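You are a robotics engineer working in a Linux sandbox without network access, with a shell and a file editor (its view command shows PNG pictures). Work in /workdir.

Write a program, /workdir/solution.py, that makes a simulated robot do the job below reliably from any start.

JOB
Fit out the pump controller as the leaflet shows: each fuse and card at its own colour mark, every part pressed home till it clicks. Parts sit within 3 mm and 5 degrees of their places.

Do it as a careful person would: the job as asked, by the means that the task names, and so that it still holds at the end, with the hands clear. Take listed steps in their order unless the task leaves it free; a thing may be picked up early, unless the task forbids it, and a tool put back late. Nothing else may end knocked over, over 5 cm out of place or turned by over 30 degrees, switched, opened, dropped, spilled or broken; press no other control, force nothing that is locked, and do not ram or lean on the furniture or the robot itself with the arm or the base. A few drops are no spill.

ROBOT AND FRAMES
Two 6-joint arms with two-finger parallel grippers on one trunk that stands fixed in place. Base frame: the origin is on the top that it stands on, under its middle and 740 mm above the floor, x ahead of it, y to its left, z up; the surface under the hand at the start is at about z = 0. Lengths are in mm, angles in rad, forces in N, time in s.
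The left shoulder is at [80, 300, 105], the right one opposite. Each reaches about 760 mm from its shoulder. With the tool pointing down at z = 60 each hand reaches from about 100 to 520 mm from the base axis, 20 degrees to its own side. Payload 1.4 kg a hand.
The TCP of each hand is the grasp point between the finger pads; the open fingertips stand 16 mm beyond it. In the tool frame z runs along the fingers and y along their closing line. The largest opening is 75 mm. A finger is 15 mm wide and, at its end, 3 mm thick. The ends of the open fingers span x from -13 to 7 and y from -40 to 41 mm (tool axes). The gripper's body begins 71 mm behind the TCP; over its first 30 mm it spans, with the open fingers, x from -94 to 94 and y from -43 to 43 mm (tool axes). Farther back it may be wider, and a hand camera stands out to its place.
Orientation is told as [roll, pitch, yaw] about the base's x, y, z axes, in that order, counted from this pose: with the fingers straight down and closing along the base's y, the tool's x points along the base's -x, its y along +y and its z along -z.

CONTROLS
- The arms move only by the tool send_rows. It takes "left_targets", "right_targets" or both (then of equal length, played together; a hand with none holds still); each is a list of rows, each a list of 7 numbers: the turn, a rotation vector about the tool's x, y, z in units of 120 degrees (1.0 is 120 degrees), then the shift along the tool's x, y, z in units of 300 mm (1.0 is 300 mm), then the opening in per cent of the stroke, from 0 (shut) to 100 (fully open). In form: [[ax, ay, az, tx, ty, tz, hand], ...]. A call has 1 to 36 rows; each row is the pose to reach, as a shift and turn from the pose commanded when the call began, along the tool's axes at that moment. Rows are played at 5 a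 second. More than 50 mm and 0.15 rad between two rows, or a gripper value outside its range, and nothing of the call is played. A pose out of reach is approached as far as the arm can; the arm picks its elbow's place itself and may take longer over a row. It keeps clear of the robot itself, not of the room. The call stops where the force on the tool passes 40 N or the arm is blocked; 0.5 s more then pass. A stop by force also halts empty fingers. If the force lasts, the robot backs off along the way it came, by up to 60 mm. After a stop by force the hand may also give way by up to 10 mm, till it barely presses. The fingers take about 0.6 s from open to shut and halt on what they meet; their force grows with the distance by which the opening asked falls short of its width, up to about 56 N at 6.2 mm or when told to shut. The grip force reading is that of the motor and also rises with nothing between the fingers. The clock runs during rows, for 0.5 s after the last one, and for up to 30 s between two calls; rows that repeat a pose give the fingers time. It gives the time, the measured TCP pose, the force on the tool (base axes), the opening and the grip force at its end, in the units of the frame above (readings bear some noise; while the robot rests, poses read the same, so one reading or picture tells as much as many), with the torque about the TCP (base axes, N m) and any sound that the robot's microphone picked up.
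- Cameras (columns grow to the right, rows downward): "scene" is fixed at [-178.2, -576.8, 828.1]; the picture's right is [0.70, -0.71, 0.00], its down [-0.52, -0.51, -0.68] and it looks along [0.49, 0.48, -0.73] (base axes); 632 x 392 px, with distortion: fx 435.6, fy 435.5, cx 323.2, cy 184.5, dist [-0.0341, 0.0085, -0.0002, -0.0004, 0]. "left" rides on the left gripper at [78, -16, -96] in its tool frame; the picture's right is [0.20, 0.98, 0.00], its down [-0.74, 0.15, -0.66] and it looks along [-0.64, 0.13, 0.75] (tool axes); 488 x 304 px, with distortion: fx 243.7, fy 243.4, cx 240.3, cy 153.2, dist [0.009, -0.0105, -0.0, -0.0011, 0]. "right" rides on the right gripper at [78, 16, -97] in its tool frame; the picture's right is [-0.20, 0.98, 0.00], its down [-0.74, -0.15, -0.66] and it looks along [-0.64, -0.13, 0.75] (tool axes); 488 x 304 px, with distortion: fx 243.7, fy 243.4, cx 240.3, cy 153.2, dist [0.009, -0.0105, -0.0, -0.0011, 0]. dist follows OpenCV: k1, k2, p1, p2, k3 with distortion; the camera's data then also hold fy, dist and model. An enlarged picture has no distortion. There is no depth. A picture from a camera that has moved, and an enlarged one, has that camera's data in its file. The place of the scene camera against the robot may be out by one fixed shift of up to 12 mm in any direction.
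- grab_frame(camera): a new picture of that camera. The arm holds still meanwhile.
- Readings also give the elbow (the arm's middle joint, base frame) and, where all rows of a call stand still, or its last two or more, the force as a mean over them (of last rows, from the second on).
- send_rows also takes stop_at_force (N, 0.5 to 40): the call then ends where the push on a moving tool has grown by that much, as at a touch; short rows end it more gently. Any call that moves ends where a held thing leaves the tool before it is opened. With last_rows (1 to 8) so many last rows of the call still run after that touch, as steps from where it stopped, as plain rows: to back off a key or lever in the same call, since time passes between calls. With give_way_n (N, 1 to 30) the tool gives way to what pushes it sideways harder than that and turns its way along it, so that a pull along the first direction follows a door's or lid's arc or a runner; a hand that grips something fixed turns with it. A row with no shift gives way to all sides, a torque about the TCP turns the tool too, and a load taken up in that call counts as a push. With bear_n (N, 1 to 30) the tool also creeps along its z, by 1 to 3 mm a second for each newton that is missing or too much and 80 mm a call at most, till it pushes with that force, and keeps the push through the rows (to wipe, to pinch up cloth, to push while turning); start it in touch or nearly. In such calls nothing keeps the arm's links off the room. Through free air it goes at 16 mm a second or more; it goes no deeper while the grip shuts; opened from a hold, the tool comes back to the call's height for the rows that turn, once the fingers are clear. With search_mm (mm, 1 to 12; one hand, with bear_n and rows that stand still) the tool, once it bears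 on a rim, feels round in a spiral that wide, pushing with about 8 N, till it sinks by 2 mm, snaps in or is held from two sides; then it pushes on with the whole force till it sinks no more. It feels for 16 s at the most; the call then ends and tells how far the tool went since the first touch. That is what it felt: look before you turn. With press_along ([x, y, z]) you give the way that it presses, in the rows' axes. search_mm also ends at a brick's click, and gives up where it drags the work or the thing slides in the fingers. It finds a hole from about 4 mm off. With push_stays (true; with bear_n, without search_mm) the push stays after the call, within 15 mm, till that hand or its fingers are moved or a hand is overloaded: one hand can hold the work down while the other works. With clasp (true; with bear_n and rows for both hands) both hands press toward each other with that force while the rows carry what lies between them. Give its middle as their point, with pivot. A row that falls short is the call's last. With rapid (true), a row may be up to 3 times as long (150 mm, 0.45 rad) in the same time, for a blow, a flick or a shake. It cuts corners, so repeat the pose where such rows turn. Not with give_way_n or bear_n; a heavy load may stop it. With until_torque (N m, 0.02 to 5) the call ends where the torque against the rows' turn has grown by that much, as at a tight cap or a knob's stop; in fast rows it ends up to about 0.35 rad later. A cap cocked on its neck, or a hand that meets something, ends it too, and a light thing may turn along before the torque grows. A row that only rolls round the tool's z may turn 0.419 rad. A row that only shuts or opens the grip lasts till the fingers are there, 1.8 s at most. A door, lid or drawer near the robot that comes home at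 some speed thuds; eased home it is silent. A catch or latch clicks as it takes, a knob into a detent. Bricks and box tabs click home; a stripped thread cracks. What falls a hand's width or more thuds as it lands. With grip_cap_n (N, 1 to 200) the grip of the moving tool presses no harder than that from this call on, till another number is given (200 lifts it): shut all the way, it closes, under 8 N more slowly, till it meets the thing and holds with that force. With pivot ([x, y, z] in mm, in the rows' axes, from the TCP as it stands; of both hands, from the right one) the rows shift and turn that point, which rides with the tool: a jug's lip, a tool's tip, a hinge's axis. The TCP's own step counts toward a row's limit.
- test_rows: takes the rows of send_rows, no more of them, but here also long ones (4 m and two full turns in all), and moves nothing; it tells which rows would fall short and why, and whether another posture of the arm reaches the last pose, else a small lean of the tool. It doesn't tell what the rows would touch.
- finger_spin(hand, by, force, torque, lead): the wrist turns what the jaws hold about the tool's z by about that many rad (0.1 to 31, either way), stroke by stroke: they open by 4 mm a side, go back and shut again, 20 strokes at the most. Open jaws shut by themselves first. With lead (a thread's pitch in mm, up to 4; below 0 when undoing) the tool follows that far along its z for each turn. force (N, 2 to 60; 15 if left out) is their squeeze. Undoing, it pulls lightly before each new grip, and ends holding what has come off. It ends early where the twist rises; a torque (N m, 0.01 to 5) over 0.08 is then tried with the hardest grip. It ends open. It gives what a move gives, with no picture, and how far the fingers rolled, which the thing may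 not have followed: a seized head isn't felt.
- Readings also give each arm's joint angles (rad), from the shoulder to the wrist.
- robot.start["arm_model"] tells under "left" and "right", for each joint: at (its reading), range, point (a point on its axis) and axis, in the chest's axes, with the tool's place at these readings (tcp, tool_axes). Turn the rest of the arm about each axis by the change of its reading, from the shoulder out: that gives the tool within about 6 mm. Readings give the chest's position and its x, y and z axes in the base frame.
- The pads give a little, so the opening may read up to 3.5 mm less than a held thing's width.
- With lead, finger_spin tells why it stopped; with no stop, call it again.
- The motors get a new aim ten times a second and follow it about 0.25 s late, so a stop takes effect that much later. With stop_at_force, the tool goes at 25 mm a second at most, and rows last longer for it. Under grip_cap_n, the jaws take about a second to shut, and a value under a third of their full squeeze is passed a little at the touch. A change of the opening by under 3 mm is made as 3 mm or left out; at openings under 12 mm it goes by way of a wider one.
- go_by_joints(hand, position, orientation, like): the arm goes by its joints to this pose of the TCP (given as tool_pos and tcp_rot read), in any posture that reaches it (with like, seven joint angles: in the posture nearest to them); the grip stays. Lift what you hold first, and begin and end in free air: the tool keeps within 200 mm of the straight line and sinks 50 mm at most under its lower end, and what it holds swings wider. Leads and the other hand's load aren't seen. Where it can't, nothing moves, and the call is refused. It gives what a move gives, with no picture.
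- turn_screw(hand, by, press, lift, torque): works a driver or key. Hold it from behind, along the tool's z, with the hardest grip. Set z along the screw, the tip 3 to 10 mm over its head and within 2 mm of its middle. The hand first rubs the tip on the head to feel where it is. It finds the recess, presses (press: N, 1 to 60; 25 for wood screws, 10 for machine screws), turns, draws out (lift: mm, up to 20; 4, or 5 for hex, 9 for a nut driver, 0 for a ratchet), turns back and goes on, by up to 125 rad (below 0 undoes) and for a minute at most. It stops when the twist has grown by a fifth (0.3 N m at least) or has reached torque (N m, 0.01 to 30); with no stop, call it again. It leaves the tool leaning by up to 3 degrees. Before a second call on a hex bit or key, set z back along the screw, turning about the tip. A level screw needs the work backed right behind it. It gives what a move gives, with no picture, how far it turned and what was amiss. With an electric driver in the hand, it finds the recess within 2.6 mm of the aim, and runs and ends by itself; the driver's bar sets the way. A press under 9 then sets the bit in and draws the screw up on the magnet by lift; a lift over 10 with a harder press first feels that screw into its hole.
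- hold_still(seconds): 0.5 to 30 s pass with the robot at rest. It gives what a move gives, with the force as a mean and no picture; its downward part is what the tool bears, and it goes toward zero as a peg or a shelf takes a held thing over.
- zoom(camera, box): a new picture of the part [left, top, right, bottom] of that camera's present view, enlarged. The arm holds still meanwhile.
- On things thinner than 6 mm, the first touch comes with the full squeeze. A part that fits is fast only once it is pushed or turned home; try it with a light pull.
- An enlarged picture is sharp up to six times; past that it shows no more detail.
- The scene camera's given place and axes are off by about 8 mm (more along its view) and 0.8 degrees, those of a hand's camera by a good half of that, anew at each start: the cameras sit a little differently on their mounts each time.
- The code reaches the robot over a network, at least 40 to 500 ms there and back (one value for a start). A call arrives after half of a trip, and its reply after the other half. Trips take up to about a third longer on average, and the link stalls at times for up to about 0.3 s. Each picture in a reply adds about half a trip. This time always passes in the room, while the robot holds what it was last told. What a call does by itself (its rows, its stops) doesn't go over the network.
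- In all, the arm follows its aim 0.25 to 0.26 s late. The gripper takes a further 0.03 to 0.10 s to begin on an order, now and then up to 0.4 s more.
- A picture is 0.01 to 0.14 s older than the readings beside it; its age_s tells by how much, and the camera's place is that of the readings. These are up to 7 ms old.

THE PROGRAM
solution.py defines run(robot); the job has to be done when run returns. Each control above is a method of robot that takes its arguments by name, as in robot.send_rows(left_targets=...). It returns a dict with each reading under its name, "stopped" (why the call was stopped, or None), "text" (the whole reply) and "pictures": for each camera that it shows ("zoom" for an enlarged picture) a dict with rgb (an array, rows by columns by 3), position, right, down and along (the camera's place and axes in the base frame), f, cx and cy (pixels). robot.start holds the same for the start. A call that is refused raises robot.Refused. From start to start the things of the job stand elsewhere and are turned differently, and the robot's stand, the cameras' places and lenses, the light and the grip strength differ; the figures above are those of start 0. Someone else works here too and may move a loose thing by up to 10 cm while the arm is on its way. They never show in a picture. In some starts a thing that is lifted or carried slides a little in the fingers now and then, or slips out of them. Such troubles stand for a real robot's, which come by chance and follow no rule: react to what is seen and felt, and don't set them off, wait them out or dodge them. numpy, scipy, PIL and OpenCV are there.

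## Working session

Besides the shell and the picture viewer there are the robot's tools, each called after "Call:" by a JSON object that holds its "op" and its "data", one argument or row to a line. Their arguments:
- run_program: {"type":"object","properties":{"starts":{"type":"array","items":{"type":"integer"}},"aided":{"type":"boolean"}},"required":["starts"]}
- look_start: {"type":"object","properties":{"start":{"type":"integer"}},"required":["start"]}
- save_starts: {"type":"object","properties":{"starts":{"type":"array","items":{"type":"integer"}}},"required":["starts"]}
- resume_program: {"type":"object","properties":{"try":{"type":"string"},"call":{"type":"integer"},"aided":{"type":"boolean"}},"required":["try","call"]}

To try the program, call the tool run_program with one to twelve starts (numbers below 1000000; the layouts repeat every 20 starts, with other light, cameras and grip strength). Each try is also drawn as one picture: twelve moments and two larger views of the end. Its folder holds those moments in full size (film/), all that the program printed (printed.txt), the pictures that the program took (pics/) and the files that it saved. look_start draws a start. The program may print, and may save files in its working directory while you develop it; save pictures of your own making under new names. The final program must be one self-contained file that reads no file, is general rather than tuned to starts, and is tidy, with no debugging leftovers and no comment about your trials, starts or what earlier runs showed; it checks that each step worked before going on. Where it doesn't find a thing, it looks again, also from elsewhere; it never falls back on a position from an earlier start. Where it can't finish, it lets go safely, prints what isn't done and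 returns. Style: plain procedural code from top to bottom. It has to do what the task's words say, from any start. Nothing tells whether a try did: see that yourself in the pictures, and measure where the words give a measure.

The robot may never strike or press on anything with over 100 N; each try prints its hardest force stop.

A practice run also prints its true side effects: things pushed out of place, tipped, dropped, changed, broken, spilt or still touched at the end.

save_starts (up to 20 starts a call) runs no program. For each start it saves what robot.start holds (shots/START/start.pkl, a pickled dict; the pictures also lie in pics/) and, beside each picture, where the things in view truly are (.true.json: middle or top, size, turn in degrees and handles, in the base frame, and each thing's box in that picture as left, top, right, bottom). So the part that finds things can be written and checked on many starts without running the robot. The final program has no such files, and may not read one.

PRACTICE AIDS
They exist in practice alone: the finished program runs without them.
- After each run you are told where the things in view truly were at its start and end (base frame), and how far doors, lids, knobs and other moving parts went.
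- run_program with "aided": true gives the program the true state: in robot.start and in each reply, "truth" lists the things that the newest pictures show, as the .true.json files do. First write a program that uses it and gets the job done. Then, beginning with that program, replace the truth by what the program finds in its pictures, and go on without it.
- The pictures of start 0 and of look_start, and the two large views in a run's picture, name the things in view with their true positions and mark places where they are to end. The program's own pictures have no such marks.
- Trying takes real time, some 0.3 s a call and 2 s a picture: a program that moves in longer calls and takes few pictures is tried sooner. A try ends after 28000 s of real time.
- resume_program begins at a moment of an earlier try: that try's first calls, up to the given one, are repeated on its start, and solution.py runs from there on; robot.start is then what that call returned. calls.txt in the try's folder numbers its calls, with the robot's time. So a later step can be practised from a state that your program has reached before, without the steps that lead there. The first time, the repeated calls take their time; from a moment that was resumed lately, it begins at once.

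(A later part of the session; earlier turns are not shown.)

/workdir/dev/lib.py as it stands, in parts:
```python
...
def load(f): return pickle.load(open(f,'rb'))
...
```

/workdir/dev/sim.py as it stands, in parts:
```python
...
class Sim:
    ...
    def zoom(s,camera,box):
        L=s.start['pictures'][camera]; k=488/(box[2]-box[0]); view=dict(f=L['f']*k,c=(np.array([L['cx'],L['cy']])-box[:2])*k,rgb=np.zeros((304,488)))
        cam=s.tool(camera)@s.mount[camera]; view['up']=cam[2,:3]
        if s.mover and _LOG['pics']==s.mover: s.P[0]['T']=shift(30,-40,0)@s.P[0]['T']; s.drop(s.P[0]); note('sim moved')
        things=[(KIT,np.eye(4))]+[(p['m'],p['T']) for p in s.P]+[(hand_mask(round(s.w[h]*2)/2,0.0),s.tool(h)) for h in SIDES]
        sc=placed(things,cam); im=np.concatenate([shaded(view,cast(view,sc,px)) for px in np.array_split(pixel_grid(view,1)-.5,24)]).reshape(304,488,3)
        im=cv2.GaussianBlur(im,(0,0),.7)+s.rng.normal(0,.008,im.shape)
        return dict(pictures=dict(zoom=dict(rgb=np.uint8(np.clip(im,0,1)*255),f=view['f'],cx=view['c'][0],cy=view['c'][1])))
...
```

Call:
{"op": "run_program", "data": {
  "starts": [200,201,202,203,204,205,206,207,208,209]
}}

```text
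start 200: the program ran to its end; ended at 2355 s after 1183 calls; force stops 0; side effects: none; picture: runs/032_start200/film.png
truly, at the start (base frame, mm): converter module middle [414.0, 306.0, 18.0], turned -90.0 degrees; wireless module middle [191.0, 338.0, 8.0], turned -109.0 degrees; processor module middle [478.0, 197.0, 17.0], turned 114.0 degrees; finned cooler middle [264.0, 321.0, 19.0], turned -26.0 degrees; red blade fuse middle [302.0, -351.0, 11.0], turned 149.0 degrees; yellow blade fuse middle [328.0, -273.0, 11.0], turned -149.0 degrees; blue blade fuse middle [340.0, -499.0, 3.0], turned 14.0 degrees; green blade fuse middle [231.0, -302.0, 11.0], turned -62.0 degrees; terminal plug middle [173.0, -206.0, 7.0], turned -61.0 degrees; terminal plug middle [192.0, -439.0, 7.0], turned -166.0 degrees; terminal plug middle [232.0, -476.0, 7.0], turned 9.0 degrees; terminal plug middle [239.0, -390.0, 15.0], turned 2.0 degrees; cube relay middle [467.0, -291.0, 21.0], turned 122.0 degrees; cube relay middle [369.0, -270.0, 21.0], turned -110.0 degrees; cube relay middle [395.0, -408.0, 29.0], turned -90.0 degrees; red output card middle [283.0, 163.0, 18.0], turned -126.0 degrees
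truly, at the end (base frame, mm): converter module middle [384.0, -20.0, 34.0], turned -90.0 degrees; processor module middle [280.0, 48.0, 33.0], turned -90.0 degrees; finned cooler middle [280.0, 46.0, 46.0], turned -90.0 degrees; red blade fuse middle [332.0, -64.0, 33.0], turned -90.0 degrees; yellow blade fuse middle [332.0, -100.0, 33.0], turned -90.0 degrees; green blade fuse middle [332.0, -172.0, 33.0], turned -90.0 degrees; terminal plug middle [278.0, -136.0, 35.0], turned -90.0 degrees; terminal plug middle [278.0, -172.0, 35.0], turned -90.0 degrees; terminal plug middle [278.0, -100.0, 35.0], turned -90.0 degrees; terminal plug middle [278.0, -64.0, 35.0], turned -90.0 degrees; cube relay middle [384.0, -172.0, 42.0], turned -89.0 degrees; cube relay middle [384.0, -136.0, 42.0], turned -89.0 degrees; cube relay middle [384.0, -64.0, 42.0], turned -90.0 degrees; cube relay middle [384.0, -100.0, 42.0], turned -90.0 degrees; red output card middle [396.0, 48.0, 46.0], turned -90.0 degrees; white sensor card middle [365.0, 47.0, 46.0], turned -90.0 degrees
All parts are fitted.

start 201: the program ran to its end; ended at 2099 s after 1162 calls; force stops 0; side effects: none; picture: runs/032_start201/film.png
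truly, at the start (base frame, mm): converter module middle [406.0, 418.0, 18.0], turned 123.0 degrees; wireless module middle [279.0, 395.0, 17.0], turned 140.0 degrees; processor module middle [522.0, 337.0, 17.0], turned -175.0 degrees; finned cooler middle [136.0, 421.0, 11.0], turned 1.0 degrees; red blade fuse middle [325.0, -254.0, 20.0], turned -90.0 degrees; yellow blade fuse middle [361.0, -134.0, 11.0], turned -35.0 degrees; blue blade fuse middle [280.0, -273.0, 11.0], turned 47.0 degrees; green blade fuse middle [347.0, -189.0, 11.0], turned -78.0 degrees; terminal plug middle [189.0, -169.0, 7.0], turned 139.0 degrees; terminal plug middle [277.0, -373.0, 7.0], turned -103.0 degrees; terminal plug middle [178.0, -357.0, 7.0], turned 28.0 degrees; terminal plug middle [332.0, -368.0, 7.0], turned -61.0 degrees; cube relay middle [475.0, -162.0, 21.0], turned 111.0 degrees; cube relay middle [395.0, -198.0, 29.0], turned -90.0 degrees; cube relay middle [480.0, -216.0, 21.0], turned 149.0 degrees; cube relay middle [395.0, -308.0, 29.0], turned -90.0 degrees
truly, at the end (base frame, mm): converter module middle [384.0, 80.0, 34.0], turned -90.0 degrees; wireless module middle [280.0, 82.0, 32.0], turned -90.0 degrees; processor module middle [280.0, 148.0, 33.0], turned -90.0 degrees; finned cooler middle [280.0, 146.0, 46.0], turned -90.0 degrees; red blade fuse middle [332.0, 36.0, 34.0], turned -90.0 degrees; yellow blade fuse middle [332.0, 0.0, 33.0], turned -90.0 degrees; blue blade fuse middle [332.0, -36.0, 33.0], turned 90.0 degrees; green blade fuse middle [332.0, -72.0, 33.0], turned 90.0 degrees; terminal plug middle [278.0, 36.0, 35.0], turned -90.0 degrees; terminal plug middle [278.0, 0.0, 35.0], turned -90.0 degrees; terminal plug middle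 [278.0, -36.0, 35.0], turned -90.0 degrees; terminal plug middle [278.0, -72.0, 35.0], turned -90.0 degrees; cube relay middle [384.0, -36.0, 42.0], turned -90.0 degrees; cube relay middle [384.0, 0.0, 43.0], turned -90.0 degrees; cube relay middle [384.0, -72.0, 42.0], turned -90.0 degrees; cube relay middle [384.0, 36.0, 42.0], turned -90.0 degrees
All parts are fitted.

start 202: the program ran to its end; ended at 2363 s after 1127 calls; force stops 0; side effects: none; picture: runs/032_start202/film.png
truly, at the start (base frame, mm): converter module middle [515.0, 401.0, 18.0], turned -30.0 degrees; processor module middle [442.0, 448.0, 20.0], turned 180.0 degrees; finned cooler middle [113.0, 458.0, 11.0], turned 87.0 degrees; red blade fuse middle [303.0, -150.0, 11.0], turned 180.0 degrees; yellow blade fuse middle [355.0, -64.0, 11.0], turned 29.0 degrees; blue blade fuse middle [344.0, -200.0, 11.0], turned 30.0 degrees; green blade fuse middle [352.0, -106.0, 11.0], turned -45.0 degrees; terminal plug middle [172.0, -60.0, 7.0], turned 73.0 degrees; terminal plug middle [377.0, -262.0, 7.0], turned -45.0 degrees; terminal plug middle [182.0, -194.0, 7.0], turned -40.0 degrees; terminal plug middle [239.0, -83.0, 15.0], turned -89.0 degrees; cube relay middle [491.0, 137.0, 21.0], turned -153.0 degrees; cube relay middle [444.0, -75.0, 21.0], turned 145.0 degrees; cube relay middle [442.0, -145.0, 21.0], turned 136.0 degrees; cube relay middle [489.0, -131.0, 21.0], turned 103.0 degrees; red output card middle [331.0, 372.0, 32.0], turned -90.0 degrees
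truly, at the end (base frame, mm): converter module middle [384.0, 180.0, 34.0], turned -90.0 degrees; wireless module middle [280.0, 182.0, 32.0], turned -90.0 degrees; processor module middle [280.0, 248.0, 33.0], turned -90.0 degrees; finned cooler middle [280.0, 246.0, 46.0], turned 91.0 degrees; red blade fuse middle [332.0, 136.0, 33.0], turned -90.0 degrees; yellow blade fuse middle [332.0, 100.0, 33.0], turned 90.0 degrees; blue blade fuse middle [332.0, 64.0, 33.0], turned 90.0 degrees; green blade fuse middle [332.0, 28.0, 33.0], turned -90.0 degrees; terminal plug middle [278.0, 28.0, 35.0], turned -90.0 degrees; terminal plug middle [278.0, 100.0, 35.0], turned -90.0 degrees; terminal plug middle [278.0, 64.0, 35.0], turned -90.0 degrees; terminal plug middle [278.0, 136.0, 35.0], turned -90.0 degrees; cube relay middle [384.0, 64.0, 42.0], turned -90.0 degrees; cube relay middle [384.0, 100.0, 42.0], turned -90.0 degrees; cube relay middle [384.0, 28.0, 42.0], turned -90.0 degrees; cube relay middle [384.0, 136.0, 42.0], turned -89.0 degrees
All parts are fitted.

start 203: the program ran to its end; ended at 2195 s after 1146 calls; force stops 0; side effects: none; picture: runs/032_start203/film.png
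truly, at the start (base frame, mm): converter module middle [372.0, 334.0, 18.0], turned 162.0 degrees; wireless module middle [257.0, 326.0, 16.0], turned 109.0 degrees; processor module middle [520.0, 213.0, 17.0], turned 137.0 degrees; finned cooler middle [295.0, 265.0, 19.0], turned 101.0 degrees; red blade fuse middle [242.0, -344.0, 11.0], turned -128.0 degrees; yellow blade fuse middle [356.0, -241.0, 11.0], turned 119.0 degrees; blue blade fuse middle [339.0, -445.0, 6.0], turned 43.0 degrees; green blade fuse middle [296.0, -273.0, 11.0], turned -72.0 degrees; terminal plug middle [219.0, -236.0, 15.0], turned -171.0 degrees; terminal plug middle [197.0, -371.0, 12.0], turned -89.0 degrees; terminal plug middle [298.0, -382.0, 15.0], turned 86.0 degrees; terminal plug middle [187.0, -418.0, 7.0], turned 50.0 degrees; cube relay middle [456.0, -154.0, 21.0], turned 145.0 degrees; cube relay middle [420.0, -278.0, 23.0], turned 0.0 degrees; cube relay middle [516.0, -276.0, 21.0], turned 114.0 degrees; cube relay middle [395.0, -408.0, 29.0], turned -90.0 degrees
truly, at the end (base frame, mm): converter module middle [384.0, -19.0, 35.0], turned -90.0 degrees; processor module middle [280.0, 48.0, 33.0], turned -90.0 degrees; finned cooler middle [280.0, 46.0, 46.0], turned -90.0 degrees; green blade fuse middle [332.0, -172.0, 33.0], turned 90.0 degrees; terminal plug middle [278.0, -64.0, 35.0], turned -90.0 degrees; terminal plug middle [278.0, -136.0, 35.0], turned -90.0 degrees; terminal plug middle [278.0, -100.0, 35.0], turned -90.0 degrees; terminal plug middle [278.0, -172.0, 35.0], turned -90.0 degrees; cube relay middle [384.0, -172.0, 42.0], turned -89.0 degrees; red output card middle [396.0, 48.0, 46.0], turned -90.0 degrees; white sensor card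 middle [365.0, 48.0, 46.0], turned -90.0 degrees; yellow input card middle [334.0, 48.0, 46.0], turned -90.0 degrees; controller backplane middle [330.0, -50.0, 21.0], turned -90.0 degrees; controller kit board middle [375.0, -50.0, 11.0], turned -90.0 degrees
All parts are fitted.

start 204: the program ran to its end; ended at 2641 s after 1295 calls; force stops 0; side effects: none; picture: runs/032_start204/film.png
truly, at the start (base frame, mm): converter module middle [369.0, 115.0, 18.0], turned 177.0 degrees; wireless module middle [294.0, 54.0, 16.0], turned -157.0 degrees; processor module middle [467.0, -1.0, 17.0], turned 170.0 degrees; finned cooler middle [134.0, 84.0, 11.0], turned -76.0 degrees; red blade fuse middle [308.0, -585.0, 11.0], turned -80.0 degrees; yellow blade fuse middle [341.0, -468.0, 11.0], turned 52.0 degrees; blue blade fuse middle [352.0, -612.0, 11.0], turned -45.0 degrees; green blade fuse middle [284.0, -503.0, 11.0], turned 178.0 degrees; terminal plug middle [209.0, -397.0, 15.0], turned 30.0 degrees; terminal plug middle [391.0, -656.0, 7.0], turned 102.0 degrees; terminal plug middle [253.0, -691.0, 7.0], turned 64.0 degrees; terminal plug middle [349.0, -544.0, 15.0], turned -90.0 degrees; cube relay middle [504.0, -412.0, 21.0], turned 111.0 degrees; cube relay middle [487.0, -513.0, 21.0], turned 156.0 degrees; cube relay middle [395.0, -554.0, 29.0], turned -90.0 degrees; cube relay middle [425.0, -509.0, 21.0], turned 138.0 degrees
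truly, at the end (base frame, mm): converter module middle [384.0, -220.0, 34.0], turned -90.0 degrees; wireless module middle [280.0, -218.0, 32.0], turned -90.0 degrees; processor module middle [280.0, -152.0, 33.0], turned -90.0 degrees; finned cooler middle [280.0, -154.0, 46.0], turned -90.0 degrees; red blade fuse middle [332.0, -264.0, 33.0], turned 90.0 degrees; yellow blade fuse middle [332.0, -300.0, 33.0], turned -90.0 degrees; blue blade fuse middle [332.0, -336.0, 33.0], turned 90.0 degrees; green blade fuse middle [332.0, -372.0, 33.0], turned 90.0 degrees; terminal plug middle [278.0, -264.0, 35.0], turned -90.0 degrees; terminal plug middle [278.0, -336.0, 36.0], turned -90.0 degrees; terminal plug middle [278.0, -372.0, 35.0], turned -89.0 degrees; terminal plug middle [278.0, -300.0, 35.0], turned -89.0 degrees; cube relay middle [384.0, -336.0, 42.0], turned -89.0 degrees; cube relay middle [384.0, -372.0, 42.0], turned -90.0 degrees; cube relay middle [384.0, -264.0, 42.0], turned -90.0 degrees; cube relay middle [384.0, -300.0, 42.0], turned -90.0 degrees
All parts are fitted.

start 205: the program ran to its end; ended at 2272 s after 1126 calls; force stops 1, the hardest at 40 N; side effects: none; picture: runs/032_start205/film.png
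truly, at the start (base frame, mm): converter module middle [468.0, 350.0, 19.0], turned -139.0 degrees; wireless module middle [176.0, 302.0, 8.0], turned -122.0 degrees; processor module middle [437.0, 230.0, 17.0], turned -91.0 degrees; finned cooler middle [213.0, 395.0, 14.0], turned -99.0 degrees; red blade fuse middle [319.0, -277.0, 11.0], turned 81.0 degrees; yellow blade fuse middle [365.0, -209.0, 11.0], turned -120.0 degrees; blue blade fuse middle [298.0, -476.0, 3.0], turned -134.0 degrees; green blade fuse middle [280.0, -240.0, 11.0], turned 170.0 degrees; terminal plug middle [165.0, -215.0, 7.0], turned 129.0 degrees; terminal plug middle [213.0, -436.0, 7.0], turned -35.0 degrees; terminal plug middle [198.0, -231.0, 11.0], turned -176.0 degrees; terminal plug middle [219.0, -297.0, 15.0], turned 169.0 degrees; cube relay middle [502.0, -77.0, 21.0], turned 154.0 degrees; cube relay middle [449.0, -297.0, 21.0], turned 126.0 degrees; cube relay middle [459.0, -230.0, 21.0], turned -164.0 degrees; cube relay middle [395.0, -358.0, 29.0], turned -90.0 degrees
truly, at the end (base frame, mm): converter module middle [384.0, 30.0, 34.0], turned -90.0 degrees; processor module middle [280.0, 98.0, 33.0], turned -90.0 degrees; red blade fuse middle [332.0, -14.0, 33.0], turned -90.0 degrees; yellow blade fuse middle [332.0, -50.0, 33.0], turned 90.0 degrees; blue blade fuse middle [332.0, -86.0, 33.0], turned -90.0 degrees; green blade fuse middle [332.0, -122.0, 33.0], turned 90.0 degrees; terminal plug middle [278.0, -122.0, 35.0], turned -90.0 degrees; terminal plug middle [278.0, -50.0, 35.0], turned -90.0 degrees; terminal plug middle [278.0, -86.0, 35.0], turned -90.0 degrees; terminal plug middle [278.0, -14.0, 35.0], turned -90.0 degrees; cube relay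 middle [384.0, -86.0, 42.0], turned -89.0 degrees; cube relay middle [384.0, -14.0, 42.0], turned -90.0 degrees; cube relay middle [384.0, -122.0, 42.0], turned -89.0 degrees; cube relay middle [384.0, -50.0, 42.0], turned -89.0 degrees; red output card middle [396.0, 98.0, 46.0], turned -90.0 degrees; white sensor card middle [365.0, 98.0, 46.0], turned -90.0 degrees
All parts are fitted.

start 206: the program ran to its end; ended at 2236 s after 1230 calls; force stops 0; side effects: none; picture: runs/032_start206/film.png
truly, at the start (base frame, mm): converter module middle [429.0, 334.0, 21.0], turned 166.0 degrees; processor module middle [352.0, 410.0, 18.0], turned 136.0 degrees; finned cooler middle [191.0, 352.0, 11.0], turned 91.0 degrees; red blade fuse middle [347.0, -233.0, 11.0], turned -40.0 degrees; yellow blade fuse middle [352.0, -148.0, 11.0], turned 22.0 degrees; green blade fuse middle [313.0, -176.0, 11.0], turned 106.0 degrees; terminal plug middle [168.0, -98.0, 7.0], turned 128.0 degrees; terminal plug middle [182.0, -255.0, 7.0], turned -140.0 degrees; terminal plug middle [170.0, -188.0, 7.0], turned 3.0 degrees; terminal plug middle [376.0, -398.0, 7.0], turned -37.0 degrees; cube relay middle [499.0, 149.0, 21.0], turned 117.0 degrees; cube relay middle [488.0, -216.0, 21.0], turned -137.0 degrees; cube relay middle [441.0, -175.0, 21.0], turned 144.0 degrees; cube relay middle [433.0, -313.0, 21.0], turned 154.0 degrees; red output card middle [331.0, 272.0, 32.0], turned -90.0 degrees; white sensor card middle [233.0, 275.0, 12.0], turned -79.0 degrees
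truly, at the end (base frame, mm): converter module middle [384.0, 80.0, 34.0], turned -90.0 degrees; wireless module middle [280.0, 82.0, 32.0], turned -90.0 degrees; processor module middle [280.0, 148.0, 33.0], turned -90.0 degrees; finned cooler middle [280.0, 146.0, 46.0], turned -90.0 degrees; red blade fuse middle [332.0, 36.0, 33.0], turned 90.0 degrees; yellow blade fuse middle [332.0, 1.0, 33.0], turned -90.0 degrees; blue blade fuse middle [332.0, -36.0, 33.0], turned 90.0 degrees; green blade fuse middle [332.0, -72.0, 33.0], turned -90.0 degrees; terminal plug middle [278.0, 0.0, 35.0], turned -90.0 degrees; terminal plug middle [278.0, 36.0, 35.0], turned -90.0 degrees; terminal plug middle [278.0, -36.0, 35.0], turned -90.0 degrees; terminal plug middle [278.0, -72.0, 35.0], turned -90.0 degrees; cube relay middle [384.0, 0.0, 42.0], turned -89.0 degrees; cube relay middle [384.0, -72.0, 42.0], turned -90.0 degrees; cube relay middle [384.0, -36.0, 42.0], turned -90.0 degrees; cube relay middle [384.0, 36.0, 42.0], turned -90.0 degrees
All parts are fitted.

start 207: the program ran to its end; ended at 2142 s after 1293 calls; force stops 1, the hardest at 40 N; side effects: none; picture: runs/032_start207/film.png
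truly, at the start (base frame, mm): converter module middle [419.0, 322.0, 18.0], turned -46.0 degrees; wireless module middle [175.0, 263.0, 8.0], turned -174.0 degrees; processor module middle [512.0, 297.0, 17.0], turned -45.0 degrees; finned cooler middle [156.0, 321.0, 11.0], turned 60.0 degrees; red blade fuse middle [345.0, -322.0, 11.0], turned 100.0 degrees; blue blade fuse middle [356.0, -424.0, 11.0], turned -42.0 degrees; terminal plug middle [159.0, -178.0, 7.0], turned -29.0 degrees; terminal plug middle [224.0, -317.0, 15.0], turned -89.0 degrees; terminal plug middle [373.0, -482.0, 7.0], turned 21.0 degrees; terminal plug middle [316.0, -500.0, 7.0], turned 160.0 degrees; cube relay middle [511.0, -209.0, 21.0], turned 155.0 degrees; cube relay middle [446.0, -297.0, 21.0], turned -142.0 degrees; cube relay middle [511.0, -290.0, 21.0], turned -122.0 degrees; cube relay middle [464.0, -343.0, 21.0], turned 82.0 degrees; red output card middle [331.0, 172.0, 32.0], turned -90.0 degrees; white sensor card middle [258.0, 240.0, 16.0], turned 11.0 degrees
truly, at the end (base frame, mm): converter module middle [384.0, -20.0, 34.0], turned -90.0 degrees; wireless module middle [280.0, -18.0, 32.0], turned -90.0 degrees; processor module middle [280.0, 48.0, 33.0], turned -90.0 degrees; finned cooler middle [279.0, 46.0, 47.0], turned -90.0 degrees; red blade fuse middle [332.0, -64.0, 33.0], turned -90.0 degrees; blue blade fuse middle [332.0, -136.0, 33.0], turned -90.0 degrees; terminal plug middle [278.0, -172.0, 35.0], turned -91.0 degrees; terminal plug middle [278.0, -64.0, 35.0], turned -90.0 degrees; terminal plug middle [278.0, -136.0, 35.0], turned -90.0 degrees; terminal plug middle [278.0, -100.0, 35.0], turned -90.0 degrees; cube relay middle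 [384.0, -172.0, 42.0], turned -90.0 degrees; cube relay middle [384.0, -64.0, 42.0], turned -89.0 degrees; cube relay middle [384.0, -136.0, 42.0], turned -89.0 degrees; cube relay middle [384.0, -100.0, 42.0], turned -89.0 degrees; red output card middle [396.0, 48.0, 46.0], turned -90.0 degrees; white sensor card middle [365.0, 48.0, 46.0], turned -90.0 degrees
All parts are fitted.

start 208: the program ran to its end; ended at 2137 s after 1287 calls; force stops 0; side effects: none; picture: runs/032_start208/film.png
truly, at the start (base frame, mm): converter module middle [479.0, 263.0, 18.0], turned -74.0 degrees; wireless module middle [205.0, 289.0, 11.0], turned 24.0 degrees; processor module middle [483.0, 210.0, 17.0], turned -177.0 degrees; finned cooler middle [321.0, 272.0, 20.0], turned -90.0 degrees; red blade fuse middle [343.0, -411.0, 11.0], turned -89.0 degrees; yellow blade fuse middle [345.0, -244.0, 11.0], turned -36.0 degrees; blue blade fuse middle [379.0, -504.0, 3.0], turned 48.0 degrees; green blade fuse middle [235.0, -363.0, 11.0], turned 119.0 degrees; terminal plug middle [301.0, -238.0, 15.0], turned 28.0 degrees; terminal plug middle [174.0, -357.0, 7.0], turned 103.0 degrees; terminal plug middle [172.0, -306.0, 7.0], turned 124.0 degrees; cube relay middle [456.0, -71.0, 21.0], turned -178.0 degrees; cube relay middle [395.0, -298.0, 29.0], turned -90.0 degrees; cube relay middle [444.0, -328.0, 21.0], turned -132.0 degrees; cube relay middle [452.0, -278.0, 21.0], turned 173.0 degrees; red output card middle [327.0, 220.0, 17.0], turned -175.0 degrees
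truly, at the end (base frame, mm): converter module middle [384.0, -20.0, 34.0], turned -90.0 degrees; wireless module middle [280.0, -18.0, 32.0], turned -90.0 degrees; processor module middle [280.0, 48.0, 33.0], turned -90.0 degrees; finned cooler middle [280.0, 46.0, 46.0], turned -90.0 degrees; red blade fuse middle [332.0, -64.0, 33.0], turned -90.0 degrees; yellow blade fuse middle [332.0, -100.0, 33.0], turned 90.0 degrees; blue blade fuse middle [332.0, -136.0, 33.0], turned -90.0 degrees; green blade fuse middle [332.0, -172.0, 33.0], turned 90.0 degrees; terminal plug middle [278.0, -64.0, 35.0], turned -90.0 degrees; terminal plug middle [278.0, -100.0, 35.0], turned -90.0 degrees; terminal plug middle [278.0, -136.0, 35.0], turned -90.0 degrees; terminal plug middle [278.0, -172.0, 35.0], turned -89.0 degrees; cube relay middle [384.0, -136.0, 42.0], turned -89.0 degrees; cube relay middle [384.0, -64.0, 42.0], turned -90.0 degrees; cube relay middle [384.0, -100.0, 42.0], turned -89.0 degrees; cube relay middle [384.0, -172.0, 42.0], turned -89.0 degrees
All parts are fitted.

start 209: the program ran to its end; ended at 2401 s after 1270 calls; force stops 0; side effects: none; picture: runs/032_start209/film.png
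truly, at the start (base frame, mm): converter module middle [500.0, 244.0, 18.0], turned 98.0 degrees; wireless module middle [264.0, 256.0, 16.0], turned 8.0 degrees; processor module middle [362.0, 287.0, 13.0], turned 166.0 degrees; finned cooler middle [188.0, 285.0, 9.0], turned 124.0 degrees; red blade fuse middle [293.0, -367.0, 11.0], turned -37.0 degrees; blue blade fuse middle [285.0, -398.0, 11.0], turned 51.0 degrees; green blade fuse middle [282.0, -334.0, 11.0], turned 136.0 degrees; terminal plug middle [181.0, -229.0, 7.0], turned 149.0 degrees; terminal plug middle [222.0, -425.0, 15.0], turned -41.0 degrees; terminal plug middle [229.0, -329.0, 15.0], turned 25.0 degrees; cube relay middle [473.0, -280.0, 21.0], turned -145.0 degrees; cube relay middle [395.0, -348.0, 29.0], turned -90.0 degrees; cube relay middle [470.0, -356.0, 21.0], turned -173.0 degrees; cube relay middle [460.0, -462.0, 21.0], turned -134.0 degrees; red output card middle [361.0, 154.0, 12.0], turned 86.0 degrees; white sensor card middle [311.0, 134.0, 17.0], turned 91.0 degrees
truly, at the end (base frame, mm): converter module middle [384.0, -70.0, 34.0], turned -90.0 degrees; wireless module middle [280.0, -68.0, 32.0], turned -90.0 degrees; processor module middle [280.0, -2.0, 33.0], turned -90.0 degrees; finned cooler middle [280.0, -4.0, 46.0], turned -90.0 degrees; red blade fuse middle [332.0, -114.0, 33.0], turned 90.0 degrees; yellow blade fuse middle [332.0, -150.0, 33.0], turned -90.0 degrees; blue blade fuse middle [332.0, -186.0, 33.0], turned -90.0 degrees; green blade fuse middle [332.0, -222.0, 33.0], turned 90.0 degrees; terminal plug middle [278.0, -186.0, 35.0], turned -90.0 degrees; terminal plug middle [278.0, -114.0, 35.0], turned -90.0 degrees; terminal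 plug middle [278.0, -150.0, 35.0], turned -90.0 degrees; terminal plug middle [278.0, -222.0, 35.0], turned -90.0 degrees; cube relay middle [384.0, -222.0, 42.0], turned -89.0 degrees; cube relay middle [384.0, -114.0, 42.0], turned -90.0 degrees; cube relay middle [384.0, -150.0, 42.0], turned -89.0 degrees; cube relay middle [384.0, -186.0, 42.0], turned -90.0 degrees
All parts are fitted.
```

```bash
cd /workdir; ls runs/032_start200 runs/032_start200/film; head -5 runs/032_start200/calls.txt; tail -3 runs/032_start200/calls.txt; grep -i -m3 "snap\|stop" runs/032_start205/calls.txt; ls runs/032_start200/pics | tail -4; ls runs/032_start200/pics | wc -l
```

```text
runs/032_start200:
calls.txt
film
film.png
pics
printed.txt
solution.py

runs/032_start200/film:
00_0s.png
01_61s.png
02_115s.png
03_235s.png
04_370s.png
05_572s.png
06_827s.png
07_1023s.png
08_1260s.png
09_1638s.png
10_2012s.png
11_2355s.png
1 2.9 s send_rows
2 4.9 s send_rows
3 6.3 s send_rows
4 6.7 s zoom
5 8.5 s send_rows
1181 2350.2 s send_rows
1182 2350.5 s zoom
1183 2355.3 s send_rows
989_zoom.json
989_zoom.png
998_zoom.json
998_zoom.png
672
```

View /workdir/runs/032_start203/film.png

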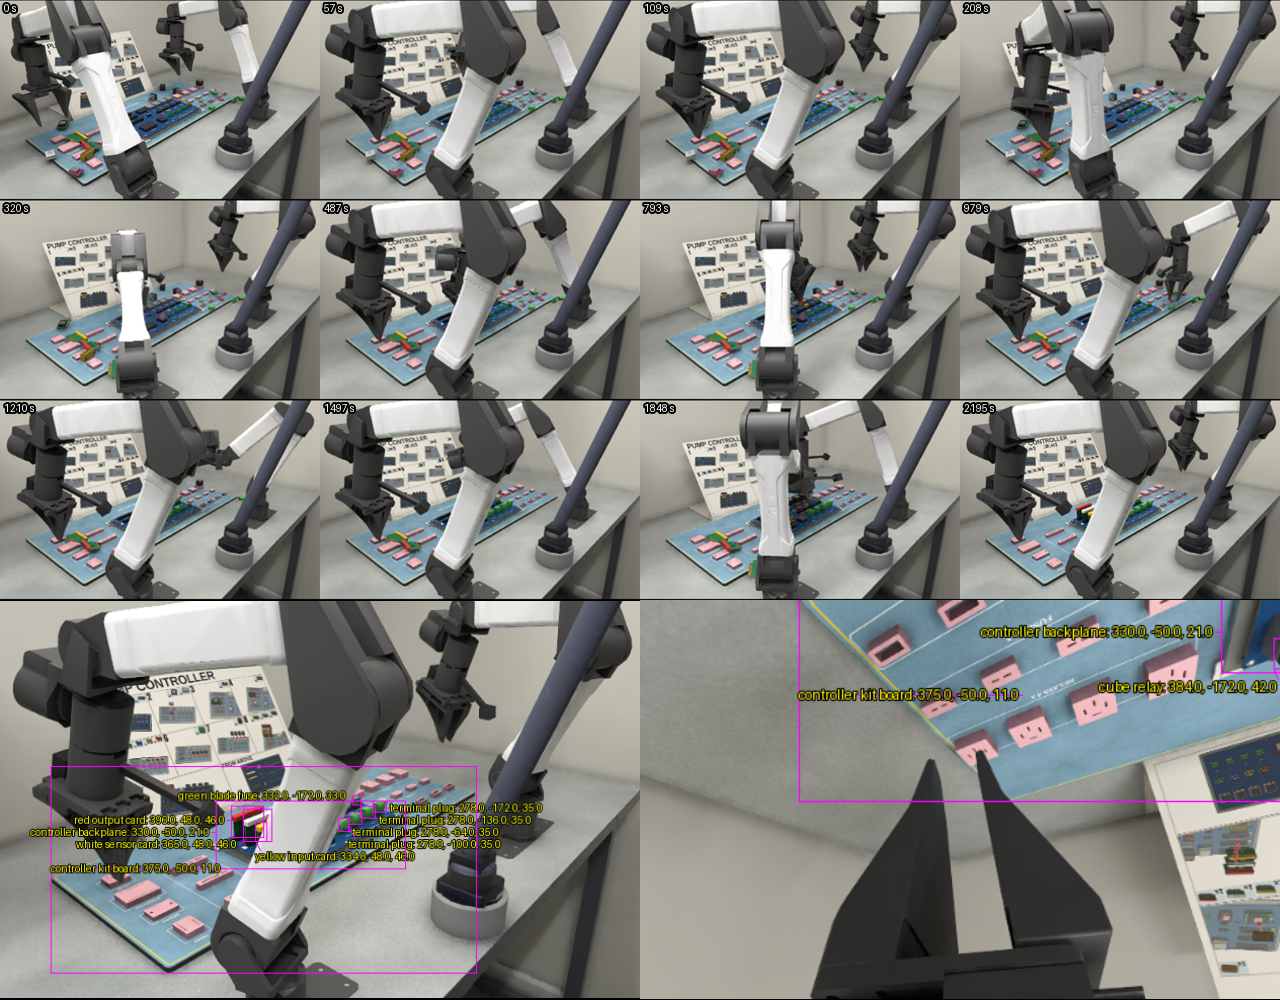

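```bash
cd /workdir; cat runs/032_start200/pics/998_zoom.json | head -c 700; echo; cat > dev/endsheet.py <<'E'
import sys,glob,cv2,json,numpy as np,os
ims=[]
for run in sorted(glob.glob('/workdir/runs/%s*'%sys.argv[1])):
    fs=sorted(glob.glob(run+'/pics/*_zoom.png'),key=lambda f:int(os.path.basename(f).split('_')[0]))
    def board(f):
        im=cv2.imread(f).astype(int); b,g,r=im[...,0],im[...,1],im[...,2]
        return ((b>r*1.7)&(b>g*1.2)&(b>40)).mean()
    wide=sorted(fs[-8:-1],key=lambda f:json.load(open(f[:-3]+'json'))['f']-600*board(f))[0]
    for f in (fs[-1],wide):
        im=cv2.resize(cv2.imread(f),(400,249),interpolation=cv2.INTER_AREA); im=np.uint8(255*(im/255)**0.8)
        cv2.putText(im,run[-3:]+' '+os.path.basename(f)[:-9],(3,15),0,.5,(255,0,255),2); ims.append(im)
while len(ims)%4: ims.append(ims[0]*0)
cv2.imwrite('/workdir/v/s.png',np.vstack([np.hstack(ims[i:i+4]) for i in range(0,len(ims),4)]))
E
python dev/endsheet.py 032
```

```text
{"position": [142.2, 137.1, 185.4], "right": [-0.3082, 0.6737, -0.6717], "down": [0.7641, 0.5959, 0.2471], "along": [0.5667, -0.4371, -0.6984], "f": 584.3, "cx": 251.1, "cy": 208.8, "age_s": 0.035}
```

View /workdir/v/s.png

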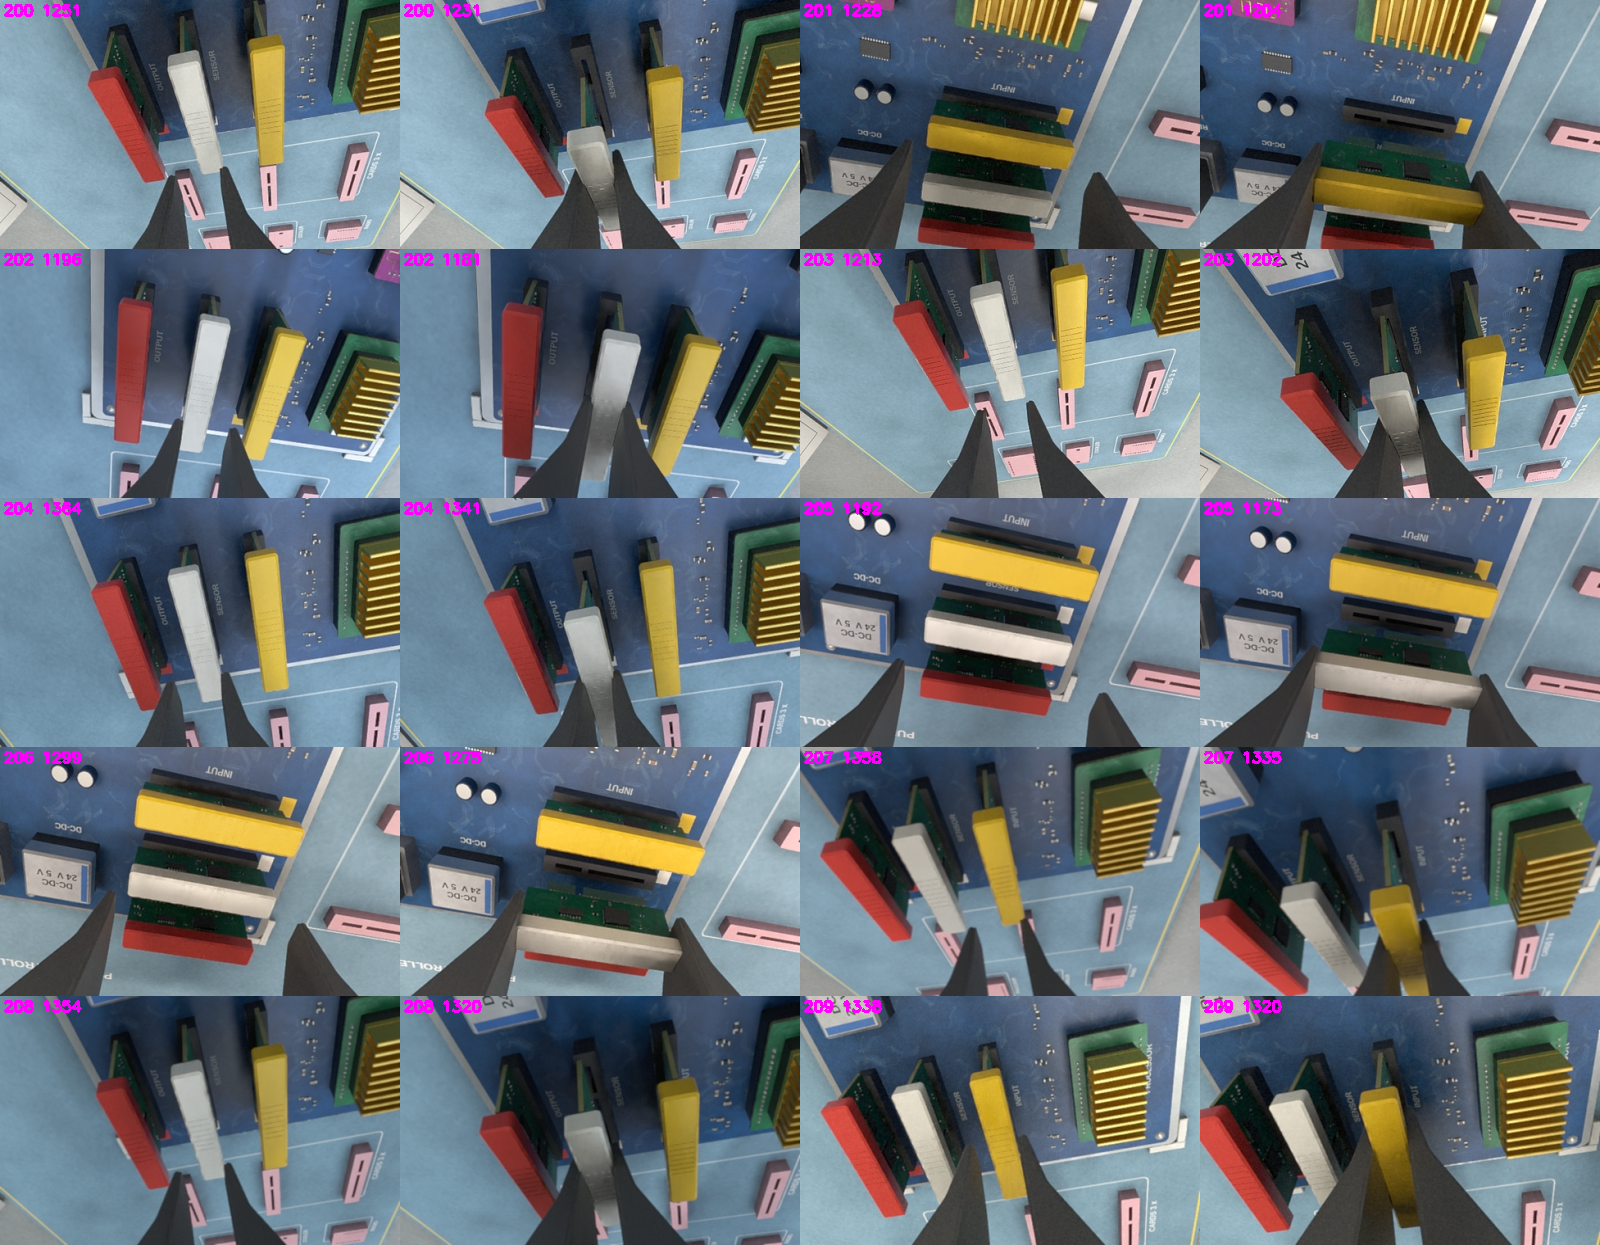

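```bash
cd /workdir; cat > dev/labels.py <<'E'
import sys,glob,cv2,numpy as np
runs=sorted(glob.glob('/workdir/runs/%s*'%sys.argv[1])); ims=[]
for run in runs:
    im=cv2.imread(run+'/film.png')[600:,:640].copy(); cv2.putText(im,run[-3:],(3,20),0,.7,(255,0,255),2); ims.append(im)
for k,part in enumerate((ims[:6],ims[6:])):
    while len(part)%2: part.append(part[0]*0)
    if part: cv2.imwrite('/workdir/v/s%d.png'%(k+1),np.vstack([np.hstack(part[i:i+2]) for i in range(0,len(part),2)]))
E
python dev/labels.py 032
```

```text
(no output)
```

View /workdir/v/s1.png

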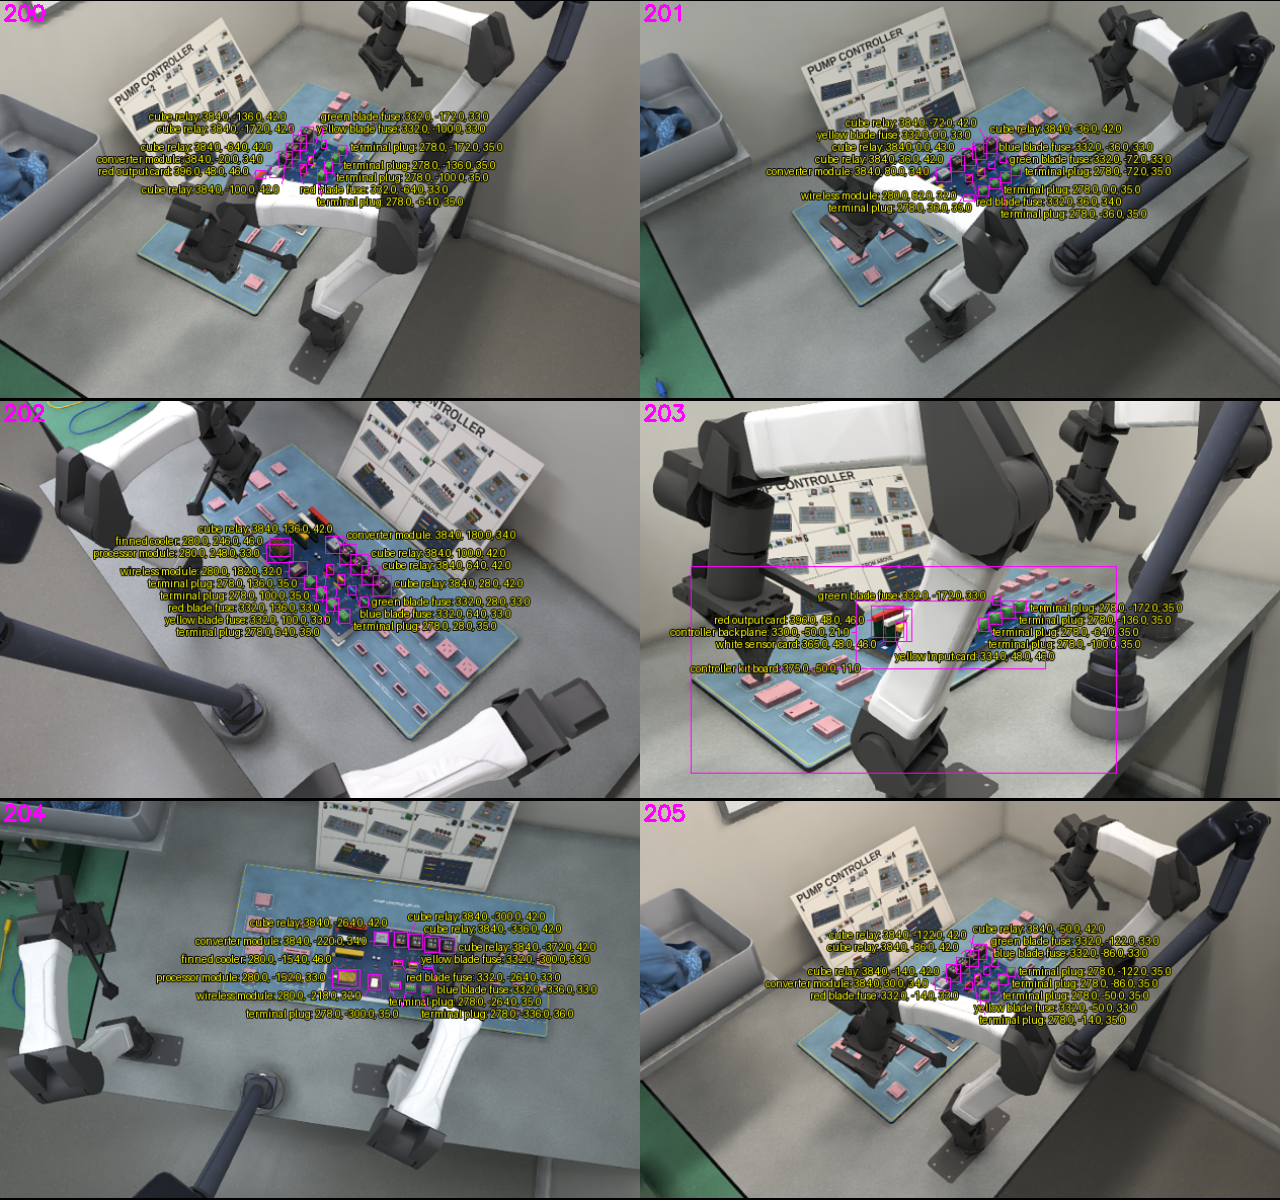

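```bash
cd /workdir; cp solution.py dev/final_b.py; cmp solution.py runs/032_start200/solution.py && echo same; for r in runs/032_*; do echo $r $(tail -1 $r/calls.txt); done; cat > dev/inspect_end.py <<'E'
import numpy as np
PLACES = {"wireless": [(-50, 32, 32)], "converter": [(54, 30, 34)], "processor": [(-50, 98, 33)], "cooler": [(-50, 96.4, 46)],
          "red blade": [(2, -14, 33)], "yellow blade": [(2, -50, 33)], "blue blade": [(2, -86, 33)], "green blade": [(2, -122, 33)],
          "plug": [(-52, -14 - 36 * i, 35) for i in range(4)], "relay": [(54, -14 - 36 * i, 42) for i in range(4)],
          "red output": [(66, 98, 46)], "white sensor": [(35, 98, 46)], "yellow input": [(4, 98, 46)]}
def run(robot):
    seen = {}
    def take(r):
        for t in r.get("truth", []):
            seen[t["name"], tuple(t["centre"])] = t
    take(robot.start)
    r = robot.grab_frame(camera="scene"); take(r); p = r["pictures"]["scene"]
    y0 = np.mean([c[1] for n, c in seen if "plug" in n] or [-68]) + 68
    R = np.array([p["right"], p["down"], p["along"]])
    for y in (110, 40, -30, -110):
        for x in (-45, 45):
            v = R @ (np.array([330 + x, y0 + y, 35]) - p["position"]); u, w = p["cx"] + p["f"] * v[0] / v[2], p["cy"] + p["f"] * v[1] / v[2]
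            take(robot.zoom(camera="scene", box=[u - 40, w - 25, u + 40, w + 25]))
    for camera in ("left", "right"):
        take(robot.grab_frame(camera=camera))
    origin = next((np.array(c) * (1, 1, 0) for n, c in seen if "backplane" in n), np.array([330, y0, 0]))
    count = 0
    for word, places in PLACES.items():
        for place in places:
            found = [(np.array(c) - origin - place, t) for (n, c), t in seen.items() if word in n]
            found = [f for f in found if len(places) == 1 or np.linalg.norm(f[0]) < 15]
            count += bool(found)
            if not found or np.abs(found[0][0]).max() > 0.9:
                print(word, found[0][0].round(1) if found else "NOT SEEN")
    turns = [v for (n, c), t in seen.items() if "controller" not in n and any(w in n for w in PLACES) for k, v in t.items() if "turn" in k or "yaw" in k]
    print(count, "of 19 seen; those not listed are within 1 mm; turns", sorted(set(turns)))
E
cp dev/inspect_end.py solution.py
```

```text
same
runs/032_start200 1183 2355.3 s send_rows
runs/032_start201 1162 2099.3 s send_rows
runs/032_start202 1127 2363.1 s send_rows
runs/032_start203 1146 2194.7 s send_rows
runs/032_start204 1295 2640.5 s send_rows
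runs/032_start205 1126 2271.9 s send_rows
runs/032_start206 1230 2236.0 s send_rows
runs/032_start207 1293 2142.0 s send_rows
runs/032_start208 1287 2137.0 s send_rows
runs/032_start209 1270 2400.5 s send_rows
```

Call:
{"op": "resume_program", "data": {
  "try": "032_start203",
  "call": 1146,
  "aided": true
}}

```text
start 203: the program ran to its end; ended at 2199 s after 11 calls; force stops 0; side effects: none; picture: runs/033_start203/film.png
truly, at the start (base frame, mm): converter module middle [372.0, 334.0, 18.0], turned 162.0 degrees; wireless module middle [257.0, 326.0, 16.0], turned 109.0 degrees; processor module middle [520.0, 213.0, 17.0], turned 137.0 degrees; finned cooler middle [295.0, 265.0, 19.0], turned 101.0 degrees; red blade fuse middle [242.0, -344.0, 11.0], turned -128.0 degrees; yellow blade fuse middle [356.0, -241.0, 11.0], turned 119.0 degrees; blue blade fuse middle [339.0, -445.0, 6.0], turned 43.0 degrees; green blade fuse middle [296.0, -273.0, 11.0], turned -72.0 degrees; terminal plug middle [219.0, -236.0, 15.0], turned -171.0 degrees; terminal plug middle [197.0, -371.0, 12.0], turned -89.0 degrees; terminal plug middle [298.0, -382.0, 15.0], turned 86.0 degrees; terminal plug middle [187.0, -418.0, 7.0], turned 50.0 degrees; cube relay middle [456.0, -154.0, 21.0], turned 145.0 degrees; cube relay middle [420.0, -278.0, 23.0], turned 0.0 degrees; cube relay middle [516.0, -276.0, 21.0], turned 114.0 degrees; cube relay middle [395.0, -408.0, 29.0], turned -90.0 degrees
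truly, at the end (base frame, mm): blue blade fuse middle [332.0, -136.0, 33.0], turned -90.0 degrees; green blade fuse middle [332.0, -172.0, 33.0], turned 90.0 degrees; terminal plug middle [278.0, -64.0, 35.0], turned -90.0 degrees; terminal plug middle [278.0, -136.0, 35.0], turned -90.0 degrees; terminal plug middle [278.0, -100.0, 35.0], turned -90.0 degrees; terminal plug middle [278.0, -172.0, 35.0], turned -90.0 degrees; cube relay middle [384.0, -172.0, 42.0], turned -89.0 degrees; red output card middle [396.0, 48.0, 46.0], turned -90.0 degrees; white sensor card middle [365.0, 48.0, 46.0], turned -90.0 degrees; yellow input card middle [334.0, 48.0, 46.0], turned -90.0 degrees; controller backplane middle [330.0, -50.0, 21.0], turned -90.0 degrees; controller kit board middle [375.0, -50.0, 11.0], turned -90.0 degrees; blue test plug middle [302.0, 737.0, 6.0], turned 90.0 degrees
converter [0. 1. 1.]
19 of 19 seen; those not listed are within 1 mm; turns [-90.0, -89.0, 90.0]
```

```bash
cd /workdir; cp dev/final_b.py solution.py; cmp solution.py runs/032_start200/solution.py && echo "solution.py is the tested final file"; wc -l solution.py; ls -ld --time-style=full-iso runs/033_start203 runs/033_start203/*; ls runs | tail -3; pgrep -fa python | head
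```

```text
solution.py is the tested final file
2617 solution.py
drwxr-xr-x 4 agent agent    4096 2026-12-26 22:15:38.696541985 +0000 runs/033_start203
-rw-r--r-- 1 agent agent   24434 1970-01-01 00:00:00.000000000 +0000 runs/033_start203/calls.txt
drwxr-xr-x 2 agent agent    4096 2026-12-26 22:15:38.684541985 +0000 runs/033_start203/film
-rw-r--r-- 1 agent agent 1669048 1970-01-01 00:00:00.000000000 +0000 runs/033_start203/film.png
drwxr-xr-x 2 agent agent    4096 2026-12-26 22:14:43.294949139 +0000 runs/033_start203/pics
-rw-r--r-- 1 agent agent      97 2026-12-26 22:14:43.304539961 +0000 runs/033_start203/printed.txt
-rw-r--r-- 1 agent agent    2020 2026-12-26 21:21:15.940138672 +0000 runs/033_start203/solution.py
032_start208
032_start209
033_start203
```

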